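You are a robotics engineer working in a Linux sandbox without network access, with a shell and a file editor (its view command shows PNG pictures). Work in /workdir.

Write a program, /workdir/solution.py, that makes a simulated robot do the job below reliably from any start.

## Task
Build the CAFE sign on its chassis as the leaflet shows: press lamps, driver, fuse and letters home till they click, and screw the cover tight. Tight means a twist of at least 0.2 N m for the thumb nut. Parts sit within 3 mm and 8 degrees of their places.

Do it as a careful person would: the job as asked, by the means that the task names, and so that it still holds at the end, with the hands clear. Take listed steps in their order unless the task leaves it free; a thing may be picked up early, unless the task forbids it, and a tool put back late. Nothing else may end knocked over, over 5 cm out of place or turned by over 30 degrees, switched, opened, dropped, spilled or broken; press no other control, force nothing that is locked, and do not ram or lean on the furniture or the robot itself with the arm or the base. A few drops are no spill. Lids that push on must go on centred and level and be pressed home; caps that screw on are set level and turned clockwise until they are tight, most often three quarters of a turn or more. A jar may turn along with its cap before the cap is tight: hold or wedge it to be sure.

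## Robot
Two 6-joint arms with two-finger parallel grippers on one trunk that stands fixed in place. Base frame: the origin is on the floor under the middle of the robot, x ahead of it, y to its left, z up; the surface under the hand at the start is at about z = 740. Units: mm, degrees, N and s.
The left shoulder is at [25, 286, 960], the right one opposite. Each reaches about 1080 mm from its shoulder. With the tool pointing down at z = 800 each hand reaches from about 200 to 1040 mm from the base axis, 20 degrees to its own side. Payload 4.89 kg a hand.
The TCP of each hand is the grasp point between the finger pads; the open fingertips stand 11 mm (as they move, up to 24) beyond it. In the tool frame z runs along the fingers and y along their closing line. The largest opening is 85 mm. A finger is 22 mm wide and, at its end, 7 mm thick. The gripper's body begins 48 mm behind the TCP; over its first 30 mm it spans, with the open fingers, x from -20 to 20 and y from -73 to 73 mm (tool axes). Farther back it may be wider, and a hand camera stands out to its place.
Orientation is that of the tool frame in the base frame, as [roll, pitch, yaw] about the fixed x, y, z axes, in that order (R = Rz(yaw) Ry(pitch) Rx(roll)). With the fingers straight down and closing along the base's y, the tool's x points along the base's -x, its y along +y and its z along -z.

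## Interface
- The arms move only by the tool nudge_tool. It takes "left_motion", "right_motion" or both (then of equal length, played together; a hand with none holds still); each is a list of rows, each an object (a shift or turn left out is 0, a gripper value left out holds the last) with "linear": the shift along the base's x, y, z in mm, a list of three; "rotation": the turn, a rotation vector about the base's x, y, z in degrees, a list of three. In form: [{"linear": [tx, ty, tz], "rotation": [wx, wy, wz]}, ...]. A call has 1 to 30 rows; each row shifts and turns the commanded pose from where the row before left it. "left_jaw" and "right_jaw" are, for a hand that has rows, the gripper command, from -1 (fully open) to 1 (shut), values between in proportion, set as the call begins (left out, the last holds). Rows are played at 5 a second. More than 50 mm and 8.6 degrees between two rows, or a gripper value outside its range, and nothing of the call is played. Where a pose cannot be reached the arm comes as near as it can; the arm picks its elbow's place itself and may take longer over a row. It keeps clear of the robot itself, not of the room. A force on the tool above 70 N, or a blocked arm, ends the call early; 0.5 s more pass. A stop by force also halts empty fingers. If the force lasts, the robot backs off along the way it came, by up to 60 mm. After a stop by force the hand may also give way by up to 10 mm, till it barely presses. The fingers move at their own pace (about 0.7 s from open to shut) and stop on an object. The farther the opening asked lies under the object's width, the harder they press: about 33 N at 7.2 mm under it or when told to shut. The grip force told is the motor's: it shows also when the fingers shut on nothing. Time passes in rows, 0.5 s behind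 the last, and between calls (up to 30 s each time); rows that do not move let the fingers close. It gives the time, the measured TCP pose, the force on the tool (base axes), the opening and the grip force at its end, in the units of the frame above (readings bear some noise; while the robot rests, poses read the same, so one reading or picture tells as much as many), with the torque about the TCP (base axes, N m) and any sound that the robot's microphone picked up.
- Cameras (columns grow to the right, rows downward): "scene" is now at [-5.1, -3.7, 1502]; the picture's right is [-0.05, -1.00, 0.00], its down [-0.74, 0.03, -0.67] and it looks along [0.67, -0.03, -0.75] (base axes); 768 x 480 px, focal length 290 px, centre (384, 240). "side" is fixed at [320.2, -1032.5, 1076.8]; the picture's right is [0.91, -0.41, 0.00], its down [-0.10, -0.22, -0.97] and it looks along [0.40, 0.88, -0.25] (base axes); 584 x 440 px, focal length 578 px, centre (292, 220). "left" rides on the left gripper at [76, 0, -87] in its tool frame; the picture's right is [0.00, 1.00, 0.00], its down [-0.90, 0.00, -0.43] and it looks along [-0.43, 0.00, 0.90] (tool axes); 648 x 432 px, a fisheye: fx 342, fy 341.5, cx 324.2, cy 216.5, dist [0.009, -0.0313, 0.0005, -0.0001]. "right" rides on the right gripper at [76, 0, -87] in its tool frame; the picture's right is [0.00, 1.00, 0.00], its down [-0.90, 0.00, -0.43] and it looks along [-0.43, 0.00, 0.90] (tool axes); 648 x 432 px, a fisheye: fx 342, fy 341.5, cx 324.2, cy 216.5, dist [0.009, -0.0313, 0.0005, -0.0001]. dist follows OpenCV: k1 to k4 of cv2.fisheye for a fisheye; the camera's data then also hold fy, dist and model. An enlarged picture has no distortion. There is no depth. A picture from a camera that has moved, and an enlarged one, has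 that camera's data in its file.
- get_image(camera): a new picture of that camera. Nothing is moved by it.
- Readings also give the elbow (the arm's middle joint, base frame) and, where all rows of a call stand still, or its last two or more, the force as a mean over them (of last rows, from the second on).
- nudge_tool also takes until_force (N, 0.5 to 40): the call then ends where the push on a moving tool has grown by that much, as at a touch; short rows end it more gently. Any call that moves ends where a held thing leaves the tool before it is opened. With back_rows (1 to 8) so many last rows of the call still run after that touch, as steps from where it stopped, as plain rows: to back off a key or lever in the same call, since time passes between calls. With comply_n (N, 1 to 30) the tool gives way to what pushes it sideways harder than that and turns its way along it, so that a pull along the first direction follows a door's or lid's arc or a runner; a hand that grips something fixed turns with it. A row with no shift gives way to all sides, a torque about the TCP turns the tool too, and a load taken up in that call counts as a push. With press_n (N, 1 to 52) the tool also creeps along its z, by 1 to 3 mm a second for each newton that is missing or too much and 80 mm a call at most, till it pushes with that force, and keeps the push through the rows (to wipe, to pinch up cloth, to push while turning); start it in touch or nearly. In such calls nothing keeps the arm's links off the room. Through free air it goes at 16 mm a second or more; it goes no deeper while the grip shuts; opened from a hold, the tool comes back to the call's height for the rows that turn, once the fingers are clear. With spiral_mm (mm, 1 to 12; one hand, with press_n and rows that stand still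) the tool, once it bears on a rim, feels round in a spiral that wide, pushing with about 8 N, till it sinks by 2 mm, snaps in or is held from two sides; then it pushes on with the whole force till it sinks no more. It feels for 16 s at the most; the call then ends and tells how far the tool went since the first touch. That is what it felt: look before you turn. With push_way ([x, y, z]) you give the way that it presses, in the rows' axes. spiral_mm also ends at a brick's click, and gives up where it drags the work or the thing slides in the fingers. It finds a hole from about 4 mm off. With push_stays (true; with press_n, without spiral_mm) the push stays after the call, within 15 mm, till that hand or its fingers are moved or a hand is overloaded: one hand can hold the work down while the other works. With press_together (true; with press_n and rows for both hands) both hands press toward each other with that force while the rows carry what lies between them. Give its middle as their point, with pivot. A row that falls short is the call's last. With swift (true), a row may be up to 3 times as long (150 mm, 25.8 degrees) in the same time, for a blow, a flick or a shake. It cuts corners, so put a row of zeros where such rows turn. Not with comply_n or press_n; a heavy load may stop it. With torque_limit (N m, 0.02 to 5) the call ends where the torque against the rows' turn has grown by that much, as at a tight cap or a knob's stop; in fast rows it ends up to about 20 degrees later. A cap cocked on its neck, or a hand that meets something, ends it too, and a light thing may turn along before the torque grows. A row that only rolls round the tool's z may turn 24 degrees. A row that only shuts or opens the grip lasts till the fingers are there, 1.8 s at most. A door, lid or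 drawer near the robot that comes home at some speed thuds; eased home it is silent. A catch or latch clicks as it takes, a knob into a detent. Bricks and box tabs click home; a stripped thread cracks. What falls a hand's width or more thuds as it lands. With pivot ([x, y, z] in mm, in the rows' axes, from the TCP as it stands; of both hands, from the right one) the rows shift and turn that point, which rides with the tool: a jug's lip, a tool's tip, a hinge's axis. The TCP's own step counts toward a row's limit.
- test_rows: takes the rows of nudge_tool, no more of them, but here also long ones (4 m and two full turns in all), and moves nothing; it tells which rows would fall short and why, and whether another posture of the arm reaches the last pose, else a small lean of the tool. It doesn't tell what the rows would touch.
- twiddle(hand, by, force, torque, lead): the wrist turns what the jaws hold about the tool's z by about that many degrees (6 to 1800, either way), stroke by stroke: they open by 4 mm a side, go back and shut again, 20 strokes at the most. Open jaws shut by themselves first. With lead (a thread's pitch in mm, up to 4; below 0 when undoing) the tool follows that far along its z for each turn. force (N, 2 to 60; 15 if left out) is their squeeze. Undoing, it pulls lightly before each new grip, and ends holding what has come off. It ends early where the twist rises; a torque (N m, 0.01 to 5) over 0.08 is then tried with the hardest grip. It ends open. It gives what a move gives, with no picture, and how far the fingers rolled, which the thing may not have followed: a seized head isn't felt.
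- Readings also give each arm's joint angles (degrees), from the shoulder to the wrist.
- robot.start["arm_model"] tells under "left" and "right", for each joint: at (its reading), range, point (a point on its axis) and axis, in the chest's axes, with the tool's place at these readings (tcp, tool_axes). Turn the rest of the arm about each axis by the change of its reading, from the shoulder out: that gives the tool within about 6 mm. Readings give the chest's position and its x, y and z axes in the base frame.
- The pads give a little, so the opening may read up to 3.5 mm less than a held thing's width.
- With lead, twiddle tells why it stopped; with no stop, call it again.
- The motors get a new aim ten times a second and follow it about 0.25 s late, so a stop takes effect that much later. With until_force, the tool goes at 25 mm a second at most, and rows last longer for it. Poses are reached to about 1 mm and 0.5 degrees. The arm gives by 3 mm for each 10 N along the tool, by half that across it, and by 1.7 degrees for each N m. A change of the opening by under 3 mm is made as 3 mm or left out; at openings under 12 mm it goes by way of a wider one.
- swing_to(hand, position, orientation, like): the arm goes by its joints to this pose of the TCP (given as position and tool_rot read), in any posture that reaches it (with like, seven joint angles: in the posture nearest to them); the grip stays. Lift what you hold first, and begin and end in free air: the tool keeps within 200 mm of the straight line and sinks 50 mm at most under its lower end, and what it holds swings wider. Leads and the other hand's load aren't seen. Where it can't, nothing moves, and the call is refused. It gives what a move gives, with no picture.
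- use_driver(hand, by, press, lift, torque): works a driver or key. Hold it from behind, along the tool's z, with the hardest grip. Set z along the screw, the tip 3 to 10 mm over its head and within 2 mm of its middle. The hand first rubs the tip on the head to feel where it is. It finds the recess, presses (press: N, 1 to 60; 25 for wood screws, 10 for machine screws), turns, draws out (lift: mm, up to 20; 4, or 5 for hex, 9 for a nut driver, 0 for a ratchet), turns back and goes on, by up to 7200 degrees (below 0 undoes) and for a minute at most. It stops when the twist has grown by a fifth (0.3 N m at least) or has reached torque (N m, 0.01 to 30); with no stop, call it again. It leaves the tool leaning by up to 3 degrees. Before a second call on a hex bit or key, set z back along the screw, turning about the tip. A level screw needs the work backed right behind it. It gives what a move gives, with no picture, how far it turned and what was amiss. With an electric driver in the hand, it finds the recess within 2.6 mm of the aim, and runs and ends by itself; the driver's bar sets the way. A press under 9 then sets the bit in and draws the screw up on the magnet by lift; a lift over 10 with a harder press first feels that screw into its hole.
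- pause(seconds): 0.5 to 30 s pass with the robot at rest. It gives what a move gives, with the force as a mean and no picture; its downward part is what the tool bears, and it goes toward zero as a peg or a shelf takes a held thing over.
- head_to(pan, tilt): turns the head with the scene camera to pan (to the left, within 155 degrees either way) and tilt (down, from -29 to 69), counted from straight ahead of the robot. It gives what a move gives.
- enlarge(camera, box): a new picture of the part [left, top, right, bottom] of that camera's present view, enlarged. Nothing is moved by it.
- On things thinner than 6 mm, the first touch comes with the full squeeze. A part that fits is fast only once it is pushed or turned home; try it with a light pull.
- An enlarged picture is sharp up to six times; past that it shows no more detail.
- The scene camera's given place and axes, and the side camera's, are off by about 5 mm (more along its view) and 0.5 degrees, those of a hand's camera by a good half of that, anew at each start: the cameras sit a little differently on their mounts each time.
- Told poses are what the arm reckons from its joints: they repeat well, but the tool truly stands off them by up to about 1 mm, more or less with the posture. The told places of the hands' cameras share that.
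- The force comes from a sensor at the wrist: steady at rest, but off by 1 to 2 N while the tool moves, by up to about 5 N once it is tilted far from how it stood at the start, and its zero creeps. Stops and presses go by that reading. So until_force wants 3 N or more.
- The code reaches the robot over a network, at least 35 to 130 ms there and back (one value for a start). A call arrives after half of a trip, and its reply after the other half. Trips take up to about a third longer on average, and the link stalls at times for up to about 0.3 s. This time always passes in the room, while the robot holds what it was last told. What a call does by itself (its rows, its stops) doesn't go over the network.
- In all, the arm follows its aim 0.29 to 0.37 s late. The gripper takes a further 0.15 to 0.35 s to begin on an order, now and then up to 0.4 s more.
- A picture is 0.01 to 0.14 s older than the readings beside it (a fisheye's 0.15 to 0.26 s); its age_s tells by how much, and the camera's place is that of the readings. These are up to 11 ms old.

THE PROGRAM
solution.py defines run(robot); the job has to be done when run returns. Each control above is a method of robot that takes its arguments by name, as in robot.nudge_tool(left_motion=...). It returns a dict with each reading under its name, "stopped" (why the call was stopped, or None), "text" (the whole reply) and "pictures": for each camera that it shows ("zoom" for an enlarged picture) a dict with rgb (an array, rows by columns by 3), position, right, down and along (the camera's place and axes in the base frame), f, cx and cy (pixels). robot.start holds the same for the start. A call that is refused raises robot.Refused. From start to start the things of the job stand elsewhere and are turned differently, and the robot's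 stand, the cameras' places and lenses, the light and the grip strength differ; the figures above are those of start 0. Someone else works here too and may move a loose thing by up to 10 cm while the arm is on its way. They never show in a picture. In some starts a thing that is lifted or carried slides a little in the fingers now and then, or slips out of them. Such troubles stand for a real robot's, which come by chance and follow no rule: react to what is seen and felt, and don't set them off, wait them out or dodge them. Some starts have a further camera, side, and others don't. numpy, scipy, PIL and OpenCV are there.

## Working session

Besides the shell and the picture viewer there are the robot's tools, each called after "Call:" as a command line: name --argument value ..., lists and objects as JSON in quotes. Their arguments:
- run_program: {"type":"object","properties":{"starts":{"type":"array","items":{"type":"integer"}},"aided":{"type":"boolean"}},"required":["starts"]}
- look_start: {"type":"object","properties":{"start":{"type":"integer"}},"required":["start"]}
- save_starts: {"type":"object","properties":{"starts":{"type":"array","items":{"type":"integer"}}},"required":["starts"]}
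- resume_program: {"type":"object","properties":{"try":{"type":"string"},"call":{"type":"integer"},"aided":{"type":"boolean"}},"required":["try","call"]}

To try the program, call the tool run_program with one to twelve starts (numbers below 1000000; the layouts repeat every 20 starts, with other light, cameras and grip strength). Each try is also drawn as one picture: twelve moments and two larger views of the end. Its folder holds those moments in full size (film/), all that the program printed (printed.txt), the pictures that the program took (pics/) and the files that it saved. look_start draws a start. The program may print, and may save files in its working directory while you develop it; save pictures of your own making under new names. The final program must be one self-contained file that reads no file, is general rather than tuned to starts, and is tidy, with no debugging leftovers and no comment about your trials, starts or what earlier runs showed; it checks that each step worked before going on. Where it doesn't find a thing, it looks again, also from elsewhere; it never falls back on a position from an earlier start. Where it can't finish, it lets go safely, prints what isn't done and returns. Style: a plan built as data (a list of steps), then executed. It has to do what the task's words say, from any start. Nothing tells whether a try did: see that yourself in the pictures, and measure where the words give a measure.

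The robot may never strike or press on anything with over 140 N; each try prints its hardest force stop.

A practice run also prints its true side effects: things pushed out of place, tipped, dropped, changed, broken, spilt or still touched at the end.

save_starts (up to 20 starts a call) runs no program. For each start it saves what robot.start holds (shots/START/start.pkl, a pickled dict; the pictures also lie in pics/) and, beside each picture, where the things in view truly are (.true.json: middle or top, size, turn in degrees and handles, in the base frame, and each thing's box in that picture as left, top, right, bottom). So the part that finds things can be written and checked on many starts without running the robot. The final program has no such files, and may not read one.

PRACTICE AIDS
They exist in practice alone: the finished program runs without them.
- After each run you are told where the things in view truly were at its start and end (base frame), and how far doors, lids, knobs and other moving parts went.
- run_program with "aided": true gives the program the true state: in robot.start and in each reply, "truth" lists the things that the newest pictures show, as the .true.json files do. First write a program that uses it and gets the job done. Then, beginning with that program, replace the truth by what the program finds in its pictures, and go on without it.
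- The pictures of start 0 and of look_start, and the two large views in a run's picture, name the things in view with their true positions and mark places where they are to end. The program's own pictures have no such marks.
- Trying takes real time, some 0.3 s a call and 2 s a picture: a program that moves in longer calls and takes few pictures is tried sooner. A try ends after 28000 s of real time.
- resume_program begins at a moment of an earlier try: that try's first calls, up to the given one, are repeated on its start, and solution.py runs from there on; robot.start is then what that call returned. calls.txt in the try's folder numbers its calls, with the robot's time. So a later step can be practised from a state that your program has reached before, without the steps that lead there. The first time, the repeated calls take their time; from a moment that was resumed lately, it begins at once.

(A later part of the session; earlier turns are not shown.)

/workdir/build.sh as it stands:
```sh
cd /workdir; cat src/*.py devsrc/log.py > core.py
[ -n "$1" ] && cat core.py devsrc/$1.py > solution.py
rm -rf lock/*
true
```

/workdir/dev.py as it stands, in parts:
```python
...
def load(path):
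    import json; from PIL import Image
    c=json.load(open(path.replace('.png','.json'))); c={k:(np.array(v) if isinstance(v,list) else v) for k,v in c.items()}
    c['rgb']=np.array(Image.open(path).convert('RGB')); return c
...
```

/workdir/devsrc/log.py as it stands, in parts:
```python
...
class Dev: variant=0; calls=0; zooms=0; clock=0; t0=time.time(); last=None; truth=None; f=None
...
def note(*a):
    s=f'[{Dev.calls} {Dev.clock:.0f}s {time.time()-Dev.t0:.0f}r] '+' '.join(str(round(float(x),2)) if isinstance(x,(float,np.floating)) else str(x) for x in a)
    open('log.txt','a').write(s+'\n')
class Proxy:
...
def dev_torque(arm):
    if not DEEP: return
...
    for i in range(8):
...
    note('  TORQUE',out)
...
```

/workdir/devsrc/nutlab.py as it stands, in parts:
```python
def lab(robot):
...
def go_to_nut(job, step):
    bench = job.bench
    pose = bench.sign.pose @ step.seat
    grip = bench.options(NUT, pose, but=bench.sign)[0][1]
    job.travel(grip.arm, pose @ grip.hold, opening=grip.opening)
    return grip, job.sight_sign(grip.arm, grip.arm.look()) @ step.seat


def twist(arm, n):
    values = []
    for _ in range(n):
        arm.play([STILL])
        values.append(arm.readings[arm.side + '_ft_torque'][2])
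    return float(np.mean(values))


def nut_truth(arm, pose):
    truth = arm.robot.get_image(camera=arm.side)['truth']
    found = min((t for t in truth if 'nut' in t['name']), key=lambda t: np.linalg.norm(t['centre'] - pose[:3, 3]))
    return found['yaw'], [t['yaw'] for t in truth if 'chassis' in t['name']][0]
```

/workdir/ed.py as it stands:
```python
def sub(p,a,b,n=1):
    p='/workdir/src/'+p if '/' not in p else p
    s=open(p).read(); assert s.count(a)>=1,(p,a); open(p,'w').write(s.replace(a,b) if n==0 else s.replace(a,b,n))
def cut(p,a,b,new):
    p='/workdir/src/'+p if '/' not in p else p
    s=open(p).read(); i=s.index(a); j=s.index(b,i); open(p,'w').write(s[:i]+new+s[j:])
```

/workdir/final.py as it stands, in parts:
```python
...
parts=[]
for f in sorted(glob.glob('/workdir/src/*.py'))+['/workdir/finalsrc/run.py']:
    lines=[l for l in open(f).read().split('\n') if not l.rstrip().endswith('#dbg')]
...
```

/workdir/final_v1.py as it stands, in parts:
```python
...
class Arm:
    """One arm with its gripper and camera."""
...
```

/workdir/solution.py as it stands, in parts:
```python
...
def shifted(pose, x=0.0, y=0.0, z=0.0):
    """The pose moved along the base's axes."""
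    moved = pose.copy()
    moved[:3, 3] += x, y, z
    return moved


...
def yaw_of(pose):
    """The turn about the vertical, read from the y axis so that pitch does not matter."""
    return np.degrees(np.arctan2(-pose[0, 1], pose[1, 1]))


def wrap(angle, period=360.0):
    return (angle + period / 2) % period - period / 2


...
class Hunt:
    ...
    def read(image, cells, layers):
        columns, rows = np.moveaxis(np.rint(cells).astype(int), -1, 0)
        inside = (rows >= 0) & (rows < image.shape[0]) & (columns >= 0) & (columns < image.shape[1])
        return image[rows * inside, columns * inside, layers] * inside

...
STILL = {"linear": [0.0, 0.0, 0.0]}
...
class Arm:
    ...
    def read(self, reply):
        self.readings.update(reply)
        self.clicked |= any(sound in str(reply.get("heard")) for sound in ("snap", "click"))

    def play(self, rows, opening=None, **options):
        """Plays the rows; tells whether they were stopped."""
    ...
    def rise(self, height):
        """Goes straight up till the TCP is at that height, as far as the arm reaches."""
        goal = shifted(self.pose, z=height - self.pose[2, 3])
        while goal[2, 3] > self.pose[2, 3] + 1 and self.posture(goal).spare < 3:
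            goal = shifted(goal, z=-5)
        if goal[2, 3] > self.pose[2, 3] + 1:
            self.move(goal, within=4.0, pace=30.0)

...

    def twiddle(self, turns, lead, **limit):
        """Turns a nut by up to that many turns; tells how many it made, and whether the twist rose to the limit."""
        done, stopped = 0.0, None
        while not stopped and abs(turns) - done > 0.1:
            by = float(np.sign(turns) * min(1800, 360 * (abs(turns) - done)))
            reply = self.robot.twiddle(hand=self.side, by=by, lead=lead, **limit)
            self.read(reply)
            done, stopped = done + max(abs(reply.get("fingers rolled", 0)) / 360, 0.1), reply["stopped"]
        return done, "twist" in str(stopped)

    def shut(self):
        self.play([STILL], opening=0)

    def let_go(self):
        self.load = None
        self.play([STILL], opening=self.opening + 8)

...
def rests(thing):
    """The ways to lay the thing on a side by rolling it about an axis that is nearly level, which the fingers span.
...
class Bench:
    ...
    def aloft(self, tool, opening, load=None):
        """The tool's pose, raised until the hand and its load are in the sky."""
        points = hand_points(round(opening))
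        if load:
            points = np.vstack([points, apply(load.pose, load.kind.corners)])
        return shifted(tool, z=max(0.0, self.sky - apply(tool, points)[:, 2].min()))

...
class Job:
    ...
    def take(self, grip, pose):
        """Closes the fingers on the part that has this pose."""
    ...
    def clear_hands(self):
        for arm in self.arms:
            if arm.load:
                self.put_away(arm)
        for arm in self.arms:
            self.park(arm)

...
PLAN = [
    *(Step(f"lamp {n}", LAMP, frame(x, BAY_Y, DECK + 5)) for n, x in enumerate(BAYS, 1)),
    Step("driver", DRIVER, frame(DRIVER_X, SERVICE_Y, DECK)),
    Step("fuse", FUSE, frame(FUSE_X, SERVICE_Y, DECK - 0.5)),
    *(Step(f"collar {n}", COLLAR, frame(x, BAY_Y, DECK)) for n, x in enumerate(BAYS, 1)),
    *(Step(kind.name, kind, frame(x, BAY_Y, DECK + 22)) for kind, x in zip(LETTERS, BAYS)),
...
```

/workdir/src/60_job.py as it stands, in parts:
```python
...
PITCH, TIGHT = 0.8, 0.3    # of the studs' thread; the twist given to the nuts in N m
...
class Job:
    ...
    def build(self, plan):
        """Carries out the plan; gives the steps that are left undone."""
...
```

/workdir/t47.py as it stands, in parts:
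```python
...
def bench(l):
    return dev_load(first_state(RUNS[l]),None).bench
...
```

Call:
resume_program --try "025_start901" --call 452 --aided true

```text
start 901: the program ran to its end; ended at 1211 s after 180 calls; force stops 0; side effects: none; picture: runs/033_start901/film.png
truly, at the start (base frame, mm): sign chassis middle [824.0, -50.0, 772.0], turned 116.0 degrees; driver cover middle [675.0, 303.0, 754.0], turned 110.0 degrees; letter collar middle [771.0, 258.0, 754.0], turned -74.0 degrees; letter collar middle [921.0, 170.0, 754.0], turned -157.0 degrees; letter collar middle [767.0, 424.0, 754.0], turned -107.0 degrees; letter collar middle [904.0, 284.0, 754.0], turned -142.0 degrees; lamp module middle [766.0, 181.0, 748.0], turned 72.0 degrees; letter face middle [890.0, -415.0, 750.0], turned -114.0 degrees; lamp module middle [584.0, 47.0, 748.0], turned -75.0 degrees; letter face middle [663.0, -462.0, 750.0], turned 128.0 degrees; lamp module middle [650.0, -87.0, 748.0], turned 88.0 degrees; letter face middle [611.0, -195.0, 750.0], turned -42.0 degrees; lamp module middle [590.0, -125.0, 748.0], turned 6.0 degrees; letter face middle [778.0, -296.0, 750.0], turned 21.0 degrees; lamp driver middle [676.0, -356.0, 749.0], turned -107.0 degrees; fuse cartridge middle [597.0, -364.0, 751.0], turned 25.0 degrees
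truly, at the end (base frame, mm): sign chassis middle [824.0, -49.0, 772.0], turned 116.0 degrees; driver cover middle [861.0, -30.0, 776.0], turned 117.0 degrees; letter collar middle [845.0, -159.0, 776.0], turned -154.0 degrees; letter collar middle [749.0, 34.0, 776.0], turned 116.0 degrees; letter collar middle [813.0, -95.0, 776.0], turned 116.0 degrees; letter collar middle [781.0, -31.0, 776.0], turned 116.0 degrees; letter face middle [844.0, -160.0, 794.0], turned 116.0 degrees; letter face middle [812.0, -95.0, 794.0], turned 116.0 degrees; letter face middle [780.0, -31.0, 794.0], turned 116.0 degrees; letter face middle [748.0, 34.0, 794.0], turned 117.0 degrees; thumb nut middle [884.0, -77.0, 797.0], turned 176.0 degrees; thumb nut middle [838.0, 16.0, 797.0], turned -14.0 degrees
nut 1 zero 0.02
rate 3 w 24.8 g 42.6 t0 0.10 time 4.7 turn 59 t 0.58 None None n 18.0 19.0 c 0.0
rate 6 w 25.9 g 43.1 t0 -0.01 time 2.7 turn 60 t 0.09 None None n 21.0 21.0 c 0.0
rate 12 w 25.9 g 42.9 t0 -0.01 time 1.7 turn 60 t 0.02 None None n 22.0 22.0 c 0.0
rate 24 w 25.9 g 42.6 t0 -0.01 time 1.4 turn 71 t 0.28 None None n 25.0 25.0 c 0.0
rate 24 w 25.9 g 43.3 t0 0.01 time 1.3 turn 71 t 0.39 None None n 25.0 25.0 c 0.0
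nut 2 zero 0.00
rate 24 w 25.9 g 42.9 t0 -0.01 time 1.2 turn 72 t 0.31 None None n 25.0 25.0 c 0.0
rate 24 w 24.8 g 42.4 t0 -0.20 time 1.3 turn 71 t 0.40 None None n 25.0 25.0 c 0.0
rate 24 w 24.8 g 42.9 t0 -0.22 time 1.5 turn 71 t 0.39 None None n 25.0 25.0 c 0.0
```

```bash
cd /workdir && sed -n 1,60p devsrc/log.py; grep -n -i "twiddle" -B3 -A2 runs/024_start800/log.txt | cut -c1-260 | head -60
```

```text
# ---- dev only
import json,pickle,time,os,sys,traceback
np.set_printoptions(suppress=True,linewidth=200)
class Dev: variant=0; calls=0; zooms=0; clock=0; t0=time.time(); last=None; truth=None; f=None
def six(T): return [float(x) for x in np.round(np.r_[T[:3,3],Rotation.from_matrix(T[:3,:3]).as_euler('xyz',degrees=True)[::-1]],2)]
def note(*a):
    s=f'[{Dev.calls} {Dev.clock:.0f}s {time.time()-Dev.t0:.0f}r] '+' '.join(str(round(float(x),2)) if isinstance(x,(float,np.floating)) else str(x) for x in a)
    open('log.txt','a').write(s+'\n')
class Proxy:
    def __init__(s,r): s.r=r; s.start=r.start; s.Refused=r.Refused
    def __getattr__(s,n):
        def f(**k):
            Dev.calls+=1; rep=getattr(s.r,n)(**k); Dev.clock=rep.get('clock',Dev.clock); Dev.zooms+=n=='enlarge'
            if 'truth' in rep: Dev.truth=rep['truth']
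            return rep
        return f
SKIP=('left_','right_','chest','head ','pictures','text','clock','stopped','truth','left joints','right joints','stops so')
def log_call(arm,rows,options,l):
    h=arm.side; d=np.round(np.sum([r.get('linear',[0,0,0]) for r in rows],0),1).tolist()
    note('      .',h[0],len(rows),d,{k[-5:]:round(v,2) if isinstance(v,float) else v for k,v in options.items()},'->',l[h+'_position'],l[h+'_tool_rot'],'F',l[h+'_ft_force'],'T',l[h+'_ft_torque'],'w',l[h+'_gripper_width'],(l['stopped'] or '')[:70],{k:v for k,v in l.items() if not k.startswith(SKIP)} or '')
def log_survey(job,sign):
    b=job.bench; note('survey',six(sign.pose),sign.score,'wall',b.room.wall,[six(p) for _,p in b.room.leaflet],[(t.kind.name,*np.round(six(t.pose)[:4:1]).astype(int)[[0,1,3]].tolist(),round(t.score,2)) for t in b.loose])
def log_fit(tag,arm,view,solids,guess,pose,q,screens):
    note('    fit',tag,'#',Dev.zooms-1,six(inverse(guess)@pose),'q',q,six(pose) if tag=='sign' else '')
    pickle.dump(dict(tag=tag,n=Dev.zooms-1,call=Dev.calls,mount=arm.camera.mount,told=view.told,tool=arm.pose,w=arm.opening,guess=guess,pose=pose,q=q,load=arm.load and (arm.load.kind.name,arm.load.pose),side=arm.side),open('fits.pkl','ab'))
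def dev_seated(job,arm,seat):
    if not DEEP or not arm.load: return
    sign=job.sight_sign(arm,arm.look()); k=arm.load.kind
    job.sight_load(arm,ASIDE)
    note('  SEATED',k.name,six(inverse(sign@seat)@arm.pose@arm.load.pose))
def dev_released(job,arm,step,seat):
    if DEEP:
        sign=job.sight_sign(arm,arm.look()); k=step.kind; v=arm.look(apply(sign@seat,[0,0,k.height/2]),k.radius+10)
        p,q=refine(v,k.solids,sign@seat,[2,2,1,2 if k.period else .001,1,1],(3,1.5,.8,.6),arm.fingers,1.0); log_fit('free '+k.name,arm,v,k.solids,sign@seat,p,q,[])
    note('DONE',step.name); dev_save(job,step.name)
class _P(pickle.Pickler):
    def persistent_id(s,o):
        if isinstance(o,Kind) and o in (*PARTS,CHASSIS,HOLDER): return 'k'+o.name
        if isinstance(o,Proxy): return 'robot'
        if isinstance(o,View): return 'none'
        if isinstance(o,dict) and 'scene' in o or isinstance(o,dict) and 'zoom' in o: return 'none'
        if isinstance(o,np.ndarray) and o.ndim==3 and o.dtype!=np.float64: return 'none'
def dev_save(job,name):
    if not Dev.save: return
    try:
        import gzip,types
        if Job.__module__ not in sys.modules or not hasattr(sys.modules[Job.__module__],'Job'):
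            m=types.ModuleType('devmod'); m.__dict__.update({k:v for k,v in globals().items() if not k.startswith('__')}); sys.modules['devmod']=m
            for v in list(globals().values()):
                if isinstance(v,type) and v.__module__==Proxy.__module__ and v is not Proxy: v.__module__='devmod'
        job.bench.room.survey.known={}
        with gzip.open(f'state_{Dev.calls}.gz','wb',compresslevel=1) as g: _P(g).dump(job)
    except Exception as e: note('save failed',repr(e))
def dev_load(path,robot):
    import gzip
    class U(pickle.Unpickler):
        def persistent_load(s,p): return robot if p=='robot' else None if p=='none' else next(k for k in (*PARTS,CHASSIS,HOLDER) if k.name==p[1:])
        def find_class(s,m,n): return globals()[n] if n in globals() and not m.startswith(('numpy','scipy')) else super().find_class(m,n)
    return U(gzip.open(path)).load()
Dev.save=True
```

```bash
cd /workdir && tail -14 runs/024_start800/log.txt | cut -c1-330; grep -rn "gripper_force" runs/*/printed.txt 2>/dev/null | grep -v ": 0\.[0-9]$" | awk -F: '{print $1, $NF}' | awk '$2>10' | sort | awk '{a[$1]=a[$1]" "$2} END{for(k in a) print k, substr(a[k],1,80)}' | sort; python3 - <<'E'
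import pickle
d=pickle.load(open('/workdir/shots/0/start.pkl','rb'))
print(d.keys())
E
```

```text
[405 741s 1615r]       . r 1 [-0.7, -0.5, -0.1] {} -> [703.5, -172.4, 836.9] [179.8, -0.1, 178.6] F [0.1, -0.5, 0.2] T [0.05, 0.01, -0.01] w 25.9  
[406 744s 1620r]       . r 14 [0.2, -0.7, -20.7] {'force': 3.5} -> [703.3, -172.9, 822.3] [179.8, -0.1, 179.1] F [0.4, -0.1, 1.3] T [0.0, 0.11, 0.0] w 25.9 stopped in row 12 (right hand): the force on the tool changed by as mu 
[406 744s 1620r]   touched at [-0.46, 0.23, 4.62, 0.43, 0.05, 0.13]
[407 746s 1623r]       . r 13 [0.0, 0.0, -12.6] {'force': 8} -> [703.3, -172.9, 822.3] [179.8, -0.1, 179.1] F [0.6, 0.0, 1.2] T [-0.02, 0.07, 0.0] w 25.9 stopped in row 6 (right hand): the force on the tool changed by as muc 
[407 746s 1623r]   pushed to [-0.46, 0.23, 4.62, 0.43, 0.05, 0.13] False
[408 747s 1627r]       . r 4 [0, 0, 0] {'ess_n': 6} -> [702.0, -175.1, 822.1] [-179.9, 0.0, 118.9] F [-5.6, -7.0, 6.2] T [-0.03, 0.12, 0.05] w 25.9  
[409 810s 1699r]       . r 1 [0.0, 0.0, 0.0] {} -> [700.2, -172.0, 819.8] [179.2, 0.2, 39.0] F [0.6, 0.2, 0.8] T [-0.06, 0.09, -0.02] w 38.9  {'fingers rolled': 980.0, 'strokes': 6}
[410 874s 1777r]       . r 1 [0.0, 0.0, 0.0] {} -> [700.2, -171.7, 819.0] [179.4, 0.6, 38.9] F [0.6, -0.1, 0.3] T [0.0, 0.1, -0.02] w 38.9  {'fingers rolled': 900.0, 'strokes': 6}
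[411 911s 1841r]       . r 1 [0.0, 0.0, 0.0] {} -> [699.9, -171.9, 818.8] [-179.4, 0.4, 174.8] F [0.5, -0.2, 0.5] T [0.01, 0.07, -0.01] w 39.1 the twist at the wrist rose to the torque asked for {'fingers rolled': 243.0, 'strokes': 4}
[411 911s 1841r]   tight after 5.9 True
[412 912s 1842r]       . r 1 [0.0, 0.0, 0.0] {'t_jaw': -0.11} -> [700.0, -171.9, 818.8] [-179.4, 0.4, 174.8] F [0.6, -0.4, 0.4] T [0.04, 0.09, -0.01] w 47.3  
[413 913s 1843r]       . r 1 [0.0, 0.0, 18.8] {} -> [700.0, -171.9, 837.5] [-179.4, 0.4, 174.8] F [0.0, -0.4, 0.4] T [0.01, 0.01, -0.01] w 47.3  
[413 913s 1843r] DONE nut 2
[414 916s 1845r]       . r 11 [-320.0, -208.1, 312.5] {} -> [379.5, -379.6, 1149.5] [179.8, 0.1, 179.9] F [0.5, -0.1, 0.4] T [-0.01, 0.07, -0.01] w 47.3  
runs/003_start0/printed.txt  dict_keys(['stopped',
runs/006_start0/printed.txt  23.6 33.2 33.5
runs/030_start901/printed.txt  43.1
dict_keys(['stopped', 'text', 'clock', 'left_position', 'left_tool_rot', 'left_ft_force', 'left_ft_torque', 'left_gripper_width', 'left_gripper_force', 'left_joint angles', 'left_elbow', 'right_position', 'right_tool_rot', 'right_ft_force', 'right_ft_torque', 'right_gripper_width', 'right_gripper_force', 'right_joint angles', 'right_elbow', 'chest position', 'chest axes', 'head pan, tilt', 'pictures', 'arm_model'])
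```

```bash
cd /workdir && cat > devsrc/nutC.py <<'E'


def run(robot):
    job = lab(robot)
    step = PLAN[-1]
    grip, pose = go_to_nut(job, step)
    arm = grip.arm
    key = arm.side + '_ft_torque'
    n0, c0 = nut_truth(arm, pose)
    job.take(grip, pose)
    arm.load = None
    arm.play([STILL], opening=36)
    r = robot.test_rows(**{arm.side + '_motion': [STILL]})
    print(list(r)[:12])
    fast = (lambda: robot.test_rows(**{arm.side + '_motion': [STILL]})) if key in r else (lambda: robot.get_image(camera=arm.side))
    rs = [fast() for _ in range(12)]
    print('free', [x[key][2] for x in rs], rs[0]['clock'], rs[-1]['clock'])
    arm.play([{"rotation": [0, 0, 20]}] * 2 + [{"rotation": [0, 0, wrap(n0 + 15 - 40 - yaw_of(arm.pose), 30)]}])
    arm.shut()
    y0 = yaw_of(arm.pose)
    for i in range(10):
        first = arm.readings
        ts = [first[key][2]]
        rs = [fast() for _ in range(5)]
        ts += [x[key][2] for x in rs]
        n, c = nut_truth(arm, pose)
        late = twist(arm, 6)
        n2, c = nut_truth(arm, pose)
        print('%.0f n%d>%d w%.1f' % (wrap(y0 - yaw_of(arm.pose)), wrap(n0 - n), wrap(n0 - n2), arm.opening), ts, 'late %.2f' % late)
        arm.play([{"rotation": [0, 0, -4.0]}])
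    arm.let_go()
    arm.rise(job.bench.aloft(arm.pose, arm.opening)[2, 3])
    job.clear_hands()
E
cat final_v1.py devsrc/nutlab.py devsrc/nutC.py > solution.py
```

```text
(no output)
```

Call:
resume_program --try "025_start901" --call 452 --aided true

```text
start 901: the program crashed; ended at 1075 s after 47 calls; force stops 0; side effects: none; picture: runs/034_start901/film.png
truly, at the start (base frame, mm): sign chassis middle [824.0, -50.0, 772.0], turned 116.0 degrees; driver cover middle [675.0, 303.0, 754.0], turned 110.0 degrees; letter collar middle [771.0, 258.0, 754.0], turned -74.0 degrees; letter collar middle [921.0, 170.0, 754.0], turned -157.0 degrees; letter collar middle [767.0, 424.0, 754.0], turned -107.0 degrees; letter collar middle [904.0, 284.0, 754.0], turned -142.0 degrees; lamp module middle [766.0, 181.0, 748.0], turned 72.0 degrees; letter face middle [890.0, -415.0, 750.0], turned -114.0 degrees; lamp module middle [584.0, 47.0, 748.0], turned -75.0 degrees; letter face middle [663.0, -462.0, 750.0], turned 128.0 degrees; lamp module middle [650.0, -87.0, 748.0], turned 88.0 degrees; letter face middle [611.0, -195.0, 750.0], turned -42.0 degrees; lamp module middle [590.0, -125.0, 748.0], turned 6.0 degrees; letter face middle [778.0, -296.0, 750.0], turned 21.0 degrees; lamp driver middle [676.0, -356.0, 749.0], turned -107.0 degrees; fuse cartridge middle [597.0, -364.0, 751.0], turned 25.0 degrees
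truly, at the end (base frame, mm): sign chassis middle [824.0, -49.0, 772.0], turned 116.0 degrees; driver cover middle [861.0, -30.0, 776.0], turned 117.0 degrees; letter collar middle [845.0, -159.0, 776.0], turned -154.0 degrees; letter collar middle [749.0, 34.0, 776.0], turned 117.0 degrees; letter collar middle [813.0, -95.0, 776.0], turned 116.0 degrees; letter collar middle [781.0, -31.0, 776.0], turned 116.0 degrees; letter face middle [845.0, -160.0, 794.0], turned 116.0 degrees; letter face middle [813.0, -95.0, 794.0], turned 116.0 degrees; letter face middle [781.0, -31.0, 794.0], turned 116.0 degrees; letter face middle [748.0, 34.0, 794.0], turned 117.0 degrees; thumb nut middle [884.0, -77.0, 797.0], turned -159.0 degrees; thumb nut middle [838.0, 16.0, 797.0], turned 11.0 degrees; cafe sign leaflet middle [1123.0, -73.0, 873.0], turned -89.0 degrees
['stopped', 'text', 'every row is in reach', 'truth', 'pictures']
Traceback (most recent call last):
  File "solution.py", line 1842, in run
    print('free', [x[key][2] for x in rs], rs[0]['clock'], rs[-1]['clock'])
                   ~^^^^^
KeyError: 'left_ft_torque'
```

```bash
cd /workdir && python3 - <<'E'
s=open('devsrc/nutC.py').read()
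old=s[s.index("    r = robot.test_rows"):s.index("    rs = [fast() for _ in range(12)]")]
s=s.replace(old,"    fast = lambda: robot.pause(seconds=0.5)\n")
open('devsrc/nutC.py','w').write(s)
E
cat final_v1.py devsrc/nutlab.py devsrc/nutC.py > solution.py
```

```text
(no output)
```

Call:
resume_program --try "025_start901" --call 452 --aided true

```text
start 901: the program ran to its end; ended at 1217 s after 191 calls; force stops 0; side effects: none; picture: runs/035_start901/film.png
truly, at the start (base frame, mm): sign chassis middle [824.0, -50.0, 772.0], turned 116.0 degrees; driver cover middle [675.0, 303.0, 754.0], turned 110.0 degrees; letter collar middle [771.0, 258.0, 754.0], turned -74.0 degrees; letter collar middle [921.0, 170.0, 754.0], turned -157.0 degrees; letter collar middle [767.0, 424.0, 754.0], turned -107.0 degrees; letter collar middle [904.0, 284.0, 754.0], turned -142.0 degrees; lamp module middle [766.0, 181.0, 748.0], turned 72.0 degrees; letter face middle [890.0, -415.0, 750.0], turned -114.0 degrees; lamp module middle [584.0, 47.0, 748.0], turned -75.0 degrees; letter face middle [663.0, -462.0, 750.0], turned 128.0 degrees; lamp module middle [650.0, -87.0, 748.0], turned 88.0 degrees; letter face middle [611.0, -195.0, 750.0], turned -42.0 degrees; lamp module middle [590.0, -125.0, 748.0], turned 6.0 degrees; letter face middle [778.0, -296.0, 750.0], turned 21.0 degrees; lamp driver middle [676.0, -356.0, 749.0], turned -107.0 degrees; fuse cartridge middle [597.0, -364.0, 751.0], turned 25.0 degrees
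truly, at the end (base frame, mm): sign chassis middle [824.0, -49.0, 772.0], turned 116.0 degrees; driver cover middle [861.0, -30.0, 776.0], turned 117.0 degrees; letter collar middle [845.0, -159.0, 776.0], turned -154.0 degrees; letter collar middle [749.0, 34.0, 776.0], turned 116.0 degrees; letter collar middle [813.0, -95.0, 776.0], turned 116.0 degrees; letter collar middle [781.0, -31.0, 776.0], turned 116.0 degrees; letter face middle [845.0, -160.0, 794.0], turned 116.0 degrees; letter face middle [813.0, -95.0, 794.0], turned 116.0 degrees; letter face middle [781.0, -31.0, 794.0], turned 116.0 degrees; letter face middle [749.0, 34.0, 794.0], turned 117.0 degrees; thumb nut middle [884.0, -77.0, 797.0], turned -159.0 degrees; thumb nut middle [838.0, 16.0, 797.0], turned -12.0 degrees
free [-0.01, 0.0, 0.0, -0.01, -0.01, -0.01, -0.01, -0.01, -0.01, -0.01, -0.01, -0.01] 1074.9 1087.0
0 n0>-1 w24.8 [-0.07, -0.14, -0.16, -0.07, -0.16, -0.08] late -0.13
4 n-2>-2 w24.1 [-0.01, -0.11, -0.11, -0.11, -0.16, -0.12] late -0.11
8 n0>0 w24.1 [0.37, 0.11, 0.12, 0.04, 0.12, 0.04] late 0.08
12 n3>3 w24.1 [0.42, 0.15, 0.19, 0.18, 0.07, 0.15] late 0.05
16 n7>7 w24.1 [0.45, 0.18, 0.25, 0.09, 0.18, 0.08] late 0.13
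20 n10>11 w24.1 [0.5, 0.2, 0.27, 0.03, 0.17, 0.22] late 0.13
24 n14>14 w24.5 [0.63, 0.29, 0.28, 0.2, 0.24, 0.25] late 0.17
27 n17>18 w24.5 [0.67, 0.4, 0.32, 0.26, 0.28, 0.27] late 0.28
31 n20>21 w24.5 [0.67, 0.35, 0.26, 0.23, 0.28, 0.17] late 0.26
36 n22>22 w24.8 [0.32, 0.26, 0.24, 0.23, 0.21, 0.25] late 0.18
```

```bash
cd /workdir
sed -n 921,973p final_v1.py; grep -n "def screw" -A11 src/*.py | cut -c1-200; grep -n "PITCH, TIGHT" -B3 -A3 src/*.py; cat ed.py | head -30; cat devsrc/full.py
```

```text
    def opening(self):
        return self.readings[self.side + "_gripper_width"]

    @property
    def push(self):
        """The upward force on the tool."""
        return self.readings[self.side + "_ft_force"][2]

    @property
    def fingers(self):
        """What of the hand its own camera can see."""
        return [(solid, self.pose) for solid in hand_solids(round(self.opening))[3:]]

    @property
    def cargo(self):
        return Thing(self.load.kind, self.pose @ self.load.pose).body if self.load else []

    def over(self, goal):
        """How far the tool is above the goal."""
        return self.pose[2, 3] - goal[2, 3]

    def posture(self, pose):
        wrist = pose[:3, 3] - HAND_LENGTH * pose[:3, 2]
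        x, y, _ = wrist - self.base
        heading = np.arctan2(y, x) + self.sign * np.arcsin(min(1.0, WRIST_ASIDE / np.hypot(x, y)))
        across = np.array([-np.sin(heading), np.cos(heading), 0])
        ahead = np.cross(pose[:3, 2], across)
        ahead /= np.linalg.norm(ahead)
        bend = wrist - WRIST_AHEAD * ahead + self.sign * WRIST_ASIDE * across
        roll = np.degrees(np.arctan2(-ahead @ pose[:3, 1], -ahead @ pose[:3, 0]))
        spare = UPPER_ARM + FOREARM - np.linalg.norm(bend - self.base)
        return Posture(spare, np.degrees(heading), roll, np.array([wrist, bend]))

    def unfold(self, pose):
        """The pose as place, lean and spin, with the spin counted as the wrist has to turn."""
        lean = Rotation.align_vectors([-pose[:3, 2]], [[0, 0, 1]])[0]
        posture = self.posture(pose)
        near = posture.heading + posture.roll
        spin = near + wrap(yaw_of(lean.inv().as_matrix() @ pose[:3, :3]) - near)
        return np.r_[pose[:3, 3], lean.as_rotvec(degrees=True), spin]

    def path(self, start, goal, pace):
        """Poses on the straight way, at most `pace` mm and 8 degrees apart."""
        a, b = self.unfold(start), self.unfold(goal)
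        turn = np.linalg.norm((b - a)[3:6]) + abs((b - a)[6])
        count = int(max(np.linalg.norm((b - a)[:3]) / pace, turn / 8)) + 1
        poses = []
        for state in np.linspace(a, b, count + 1):
            pose = frame(*state[:3], state[6]) @ DOWN
            pose[:3, :3] = Rotation.from_rotvec(state[3:6], degrees=True).as_matrix() @ pose[:3, :3]
            poses.append(pose)
        return poses

src/60_job.py:361:    def screw(self, arm):
src/60_job.py-362-        """Runs the held nut down its stud and tightens it; takes it off again if it binds early or never."""
src/60_job.py-363-        arm.play([{"rotation": [0, 0, -15]}] * 4, press_n=6)
src/60_job.py-364-        load, arm.load = arm.load, None
src/60_job.py-365-        turned, tight = arm.twiddle(MOST_TURNS, PITCH, torque=TIGHT)
src/60_job.py-366-        note("  tight after", turned, tight)  #dbg
src/60_job.py-367-        if not tight or turned < LEAST_TURNS:
src/60_job.py-368-            arm.twiddle(-turned - 2, -PITCH)
src/60_job.py-369-            arm.load = load if arm.opening < load.grip.width + 3.5 else None
src/60_job.py-370-            raise Trouble("the nut does not come tight on the cover")
src/60_job.py-371-        dev_torque(arm)  #dbg
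src/60_job.py-372-
src/60_job.py-9-# can hardly tell these apart, so the likely move is tried first: aside in a grip, and down on the way.
src/60_job.py-10-ASIDE, DOWNWARD, ANYHOW = (2, 2, 0.3, 0.4), (0.1, 1, 5, 0.4), (3, 1, 3, 4)
src/60_job.py-11-SLIDES = [frame(z=-down) for down in (0, 3, 6, 9)] + [frame(x=along) for along in (-5, -2.5, 2.5, 5)]
src/60_job.py:12:PITCH, TIGHT = 0.8, 0.3    # of the studs' thread; the twist given to the nuts in N m
src/60_job.py-13-LEAST_TURNS, MOST_TURNS = 3, 16
src/60_job.py-14-
src/60_job.py-15-
def sub(p,a,b,n=1):
    p='/workdir/src/'+p if '/' not in p else p
    s=open(p).read(); assert s.count(a)>=1,(p,a); open(p,'w').write(s.replace(a,b) if n==0 else s.replace(a,b,n))
def cut(p,a,b,new):
    p='/workdir/src/'+p if '/' not in p else p
    s=open(p).read(); i=s.index(a); j=s.index(b,i); open(p,'w').write(s[:i]+new+s[j:])
DEEP=False
def run(robot):
    job=Job(Proxy(robot))
    try:
        left=job.build(PLAN); print('left',[s.name for s in left])
    except Exception: note(traceback.format_exc()); print(traceback.format_exc()[-500:])
    print(Dev.clock,round(time.time()-Dev.t0))
```

```bash
cd /workdir && grep -n "def twiddle" src/*.py && grep -n "def dev_torque" -A8 devsrc/log.py; python3 - <<'E'
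from ed import sub,cut
import glob
armfile=[f for f in glob.glob('/workdir/src/*.py') if 'def twiddle' in open(f).read()][0]
sub(armfile,'''    @property
    def fingers(self):
''','''    @property
    def twist(self):
        """The torque on the tool that resists a clockwise turn, seen from above."""
        return self.readings[self.side + "_ft_torque"][2]

    @property
    def fingers(self):
''')
sub(armfile,'''    def shut(self):
''','''    def tighten(self, limit):
        """Grips a nut and turns it on till the twist is at the limit or the pads slide; gives the most that it met.

        The steps are short and the twist is read right after each, as it fades while the hand rests."""
        zero, most = self.twist, 0.0
        self.shut()
        seen = [self.opening, self.readings[self.side + "_gripper_force"], zero]  #dbg
        for _ in range(9):
            if most < limit:
                self.play([{"rotation": [0, 0, -5]}])
                most = max(most, self.twist - zero)
                seen.append((round(self.twist - zero, 2), self.opening, *([self.readings["heard"]] if self.readings.get("heard") and self.clicked == 7 else [])))  #dbg
        note("  tighten", seen)  #dbg
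        return most

    def shut(self):
''')
sub('60_job.py','''PITCH, TIGHT = 0.8, 0.3    # of the studs' thread; the twist given to the nuts in N m
LEAST_TURNS, MOST_TURNS = 3, 16
''','''PITCH, LEAST_TURNS, MOST_TURNS = 0.8, 3, 16    # of the studs' thread
SNUG, FIRM = 0.3, 0.6    # the twists that end a nut's run down the stud and its tightening, in N m
TIGHT = 0.25             # the least twist that a nut has to withstand
''')
cut('60_job.py','''        arm.play([{"rotation": [0, 0, -15]}] * 4, press_n=6)''','''            arm.twiddle(-turned - 2, -PITCH)''','''        first = arm.pose
        arm.play([{"rotation": [0, 0, -15]}] * 4, press_n=6)
        load, arm.load = arm.load, None
        turned, snug = arm.twiddle(MOST_TURNS, PITCH, torque=SNUG)
        note("  snug after", turned, snug)  #dbg
        arm.step(shifted(first, *(arm.pose - first)[:3, 3]))
        if not snug or turned < LEAST_TURNS or arm.tighten(FIRM) < TIGHT:
''')
sub('60_job.py','''        dev_torque(arm)  #dbg
''','')
sub(armfile,''', *([self.readings["heard"]] if self.readings.get("heard") and self.clicked == 7 else [])))''','))')
E
cat > devsrc/nuts.py <<'E'
DEEP=False
def run(robot):
    Dev.save=False
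    job=Job(Proxy(robot))
    old=Arm.tighten
    def yaw(arm):
        truth=robot.get_image(camera=arm.side)['truth']
        nuts=[t for t in truth if 'nut' in t['name'] and np.hypot(*(t['centre']-arm.pose[:3,3])[:2])<10]
        return (nuts[0]['yaw'] if nuts else np.nan),[t['yaw'] for t in truth if 'chassis' in t['name']][0]
    def tighten(arm,limit):
        a,c=yaw(arm); most=old(arm,limit); g=arm.readings[arm.side+'_gripper_force']; arm.play([STILL],opening=arm.opening+8); b,d=yaw(arm)
        print('grip',g,'most %.2f'%most,'n',wrap(a-b),'c',wrap(c-d)); return most
    Arm.tighten=tighten
    try:
        left=job.build(PLAN[14:]); print('left',[s.name for s in left])
    except Exception: note(traceback.format_exc()); print(traceback.format_exc()[-500:])
E
sh build.sh nuts; python3 -c "import ast;ast.parse(open('solution.py').read())"; grep -n "def screw" -A14 solution.py
```

```text
src/40_arms.py:173:    def twiddle(self, turns, lead, **limit):
67:def dev_torque(arm):
68-    if not DEEP: return
69-    arm.shut(); t0=arm.readings[arm.side+'_ft_torque'][2]; y0=yaw_of(arm.pose); out=[]
70-    for i in range(8):
71-        arm.play([{'rotation':[0,0,-1.5]},STILL]); out.append((round(wrap(yaw_of(arm.pose)-y0),1),round(arm.readings[arm.side+'_ft_torque'][2]-t0,2)))
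72-        if abs(arm.readings[arm.side+'_ft_torque'][2]-t0)>0.3: break
73-    note('  TORQUE',out)
74-def log_hunt(job,kind,point,radius,maps,thing):
75-    note('  hunt',kind.name,np.round(point),radius,'->',thing.middle.round(1),'up',thing.pose[2,:3].round(2),'score',thing.score)
1732:    def screw(self, arm):
1733-        """Runs the held nut down its stud and tightens it; takes it off again if it binds early or never."""
1734-        first = arm.pose
1735-        arm.play([{"rotation": [0, 0, -15]}] * 4, press_n=6)
1736-        load, arm.load = arm.load, None
1737-        turned, snug = arm.twiddle(MOST_TURNS, PITCH, torque=SNUG)
1738-        note("  snug after", turned, snug)  #dbg
1739-        arm.step(shifted(first, *(arm.pose - first)[:3, 3]))
1740-        if not snug or turned < LEAST_TURNS or arm.tighten(FIRM) < TIGHT:
1741-            arm.twiddle(-turned - 2, -PITCH)
1742-            arm.load = load if arm.opening < load.grip.width + 3.5 else None
1743-            raise Trouble("the nut does not come tight on the cover")
1744-
1745-    def fit(self, step):
1746-        arm, seat = self.fetch(step)
```

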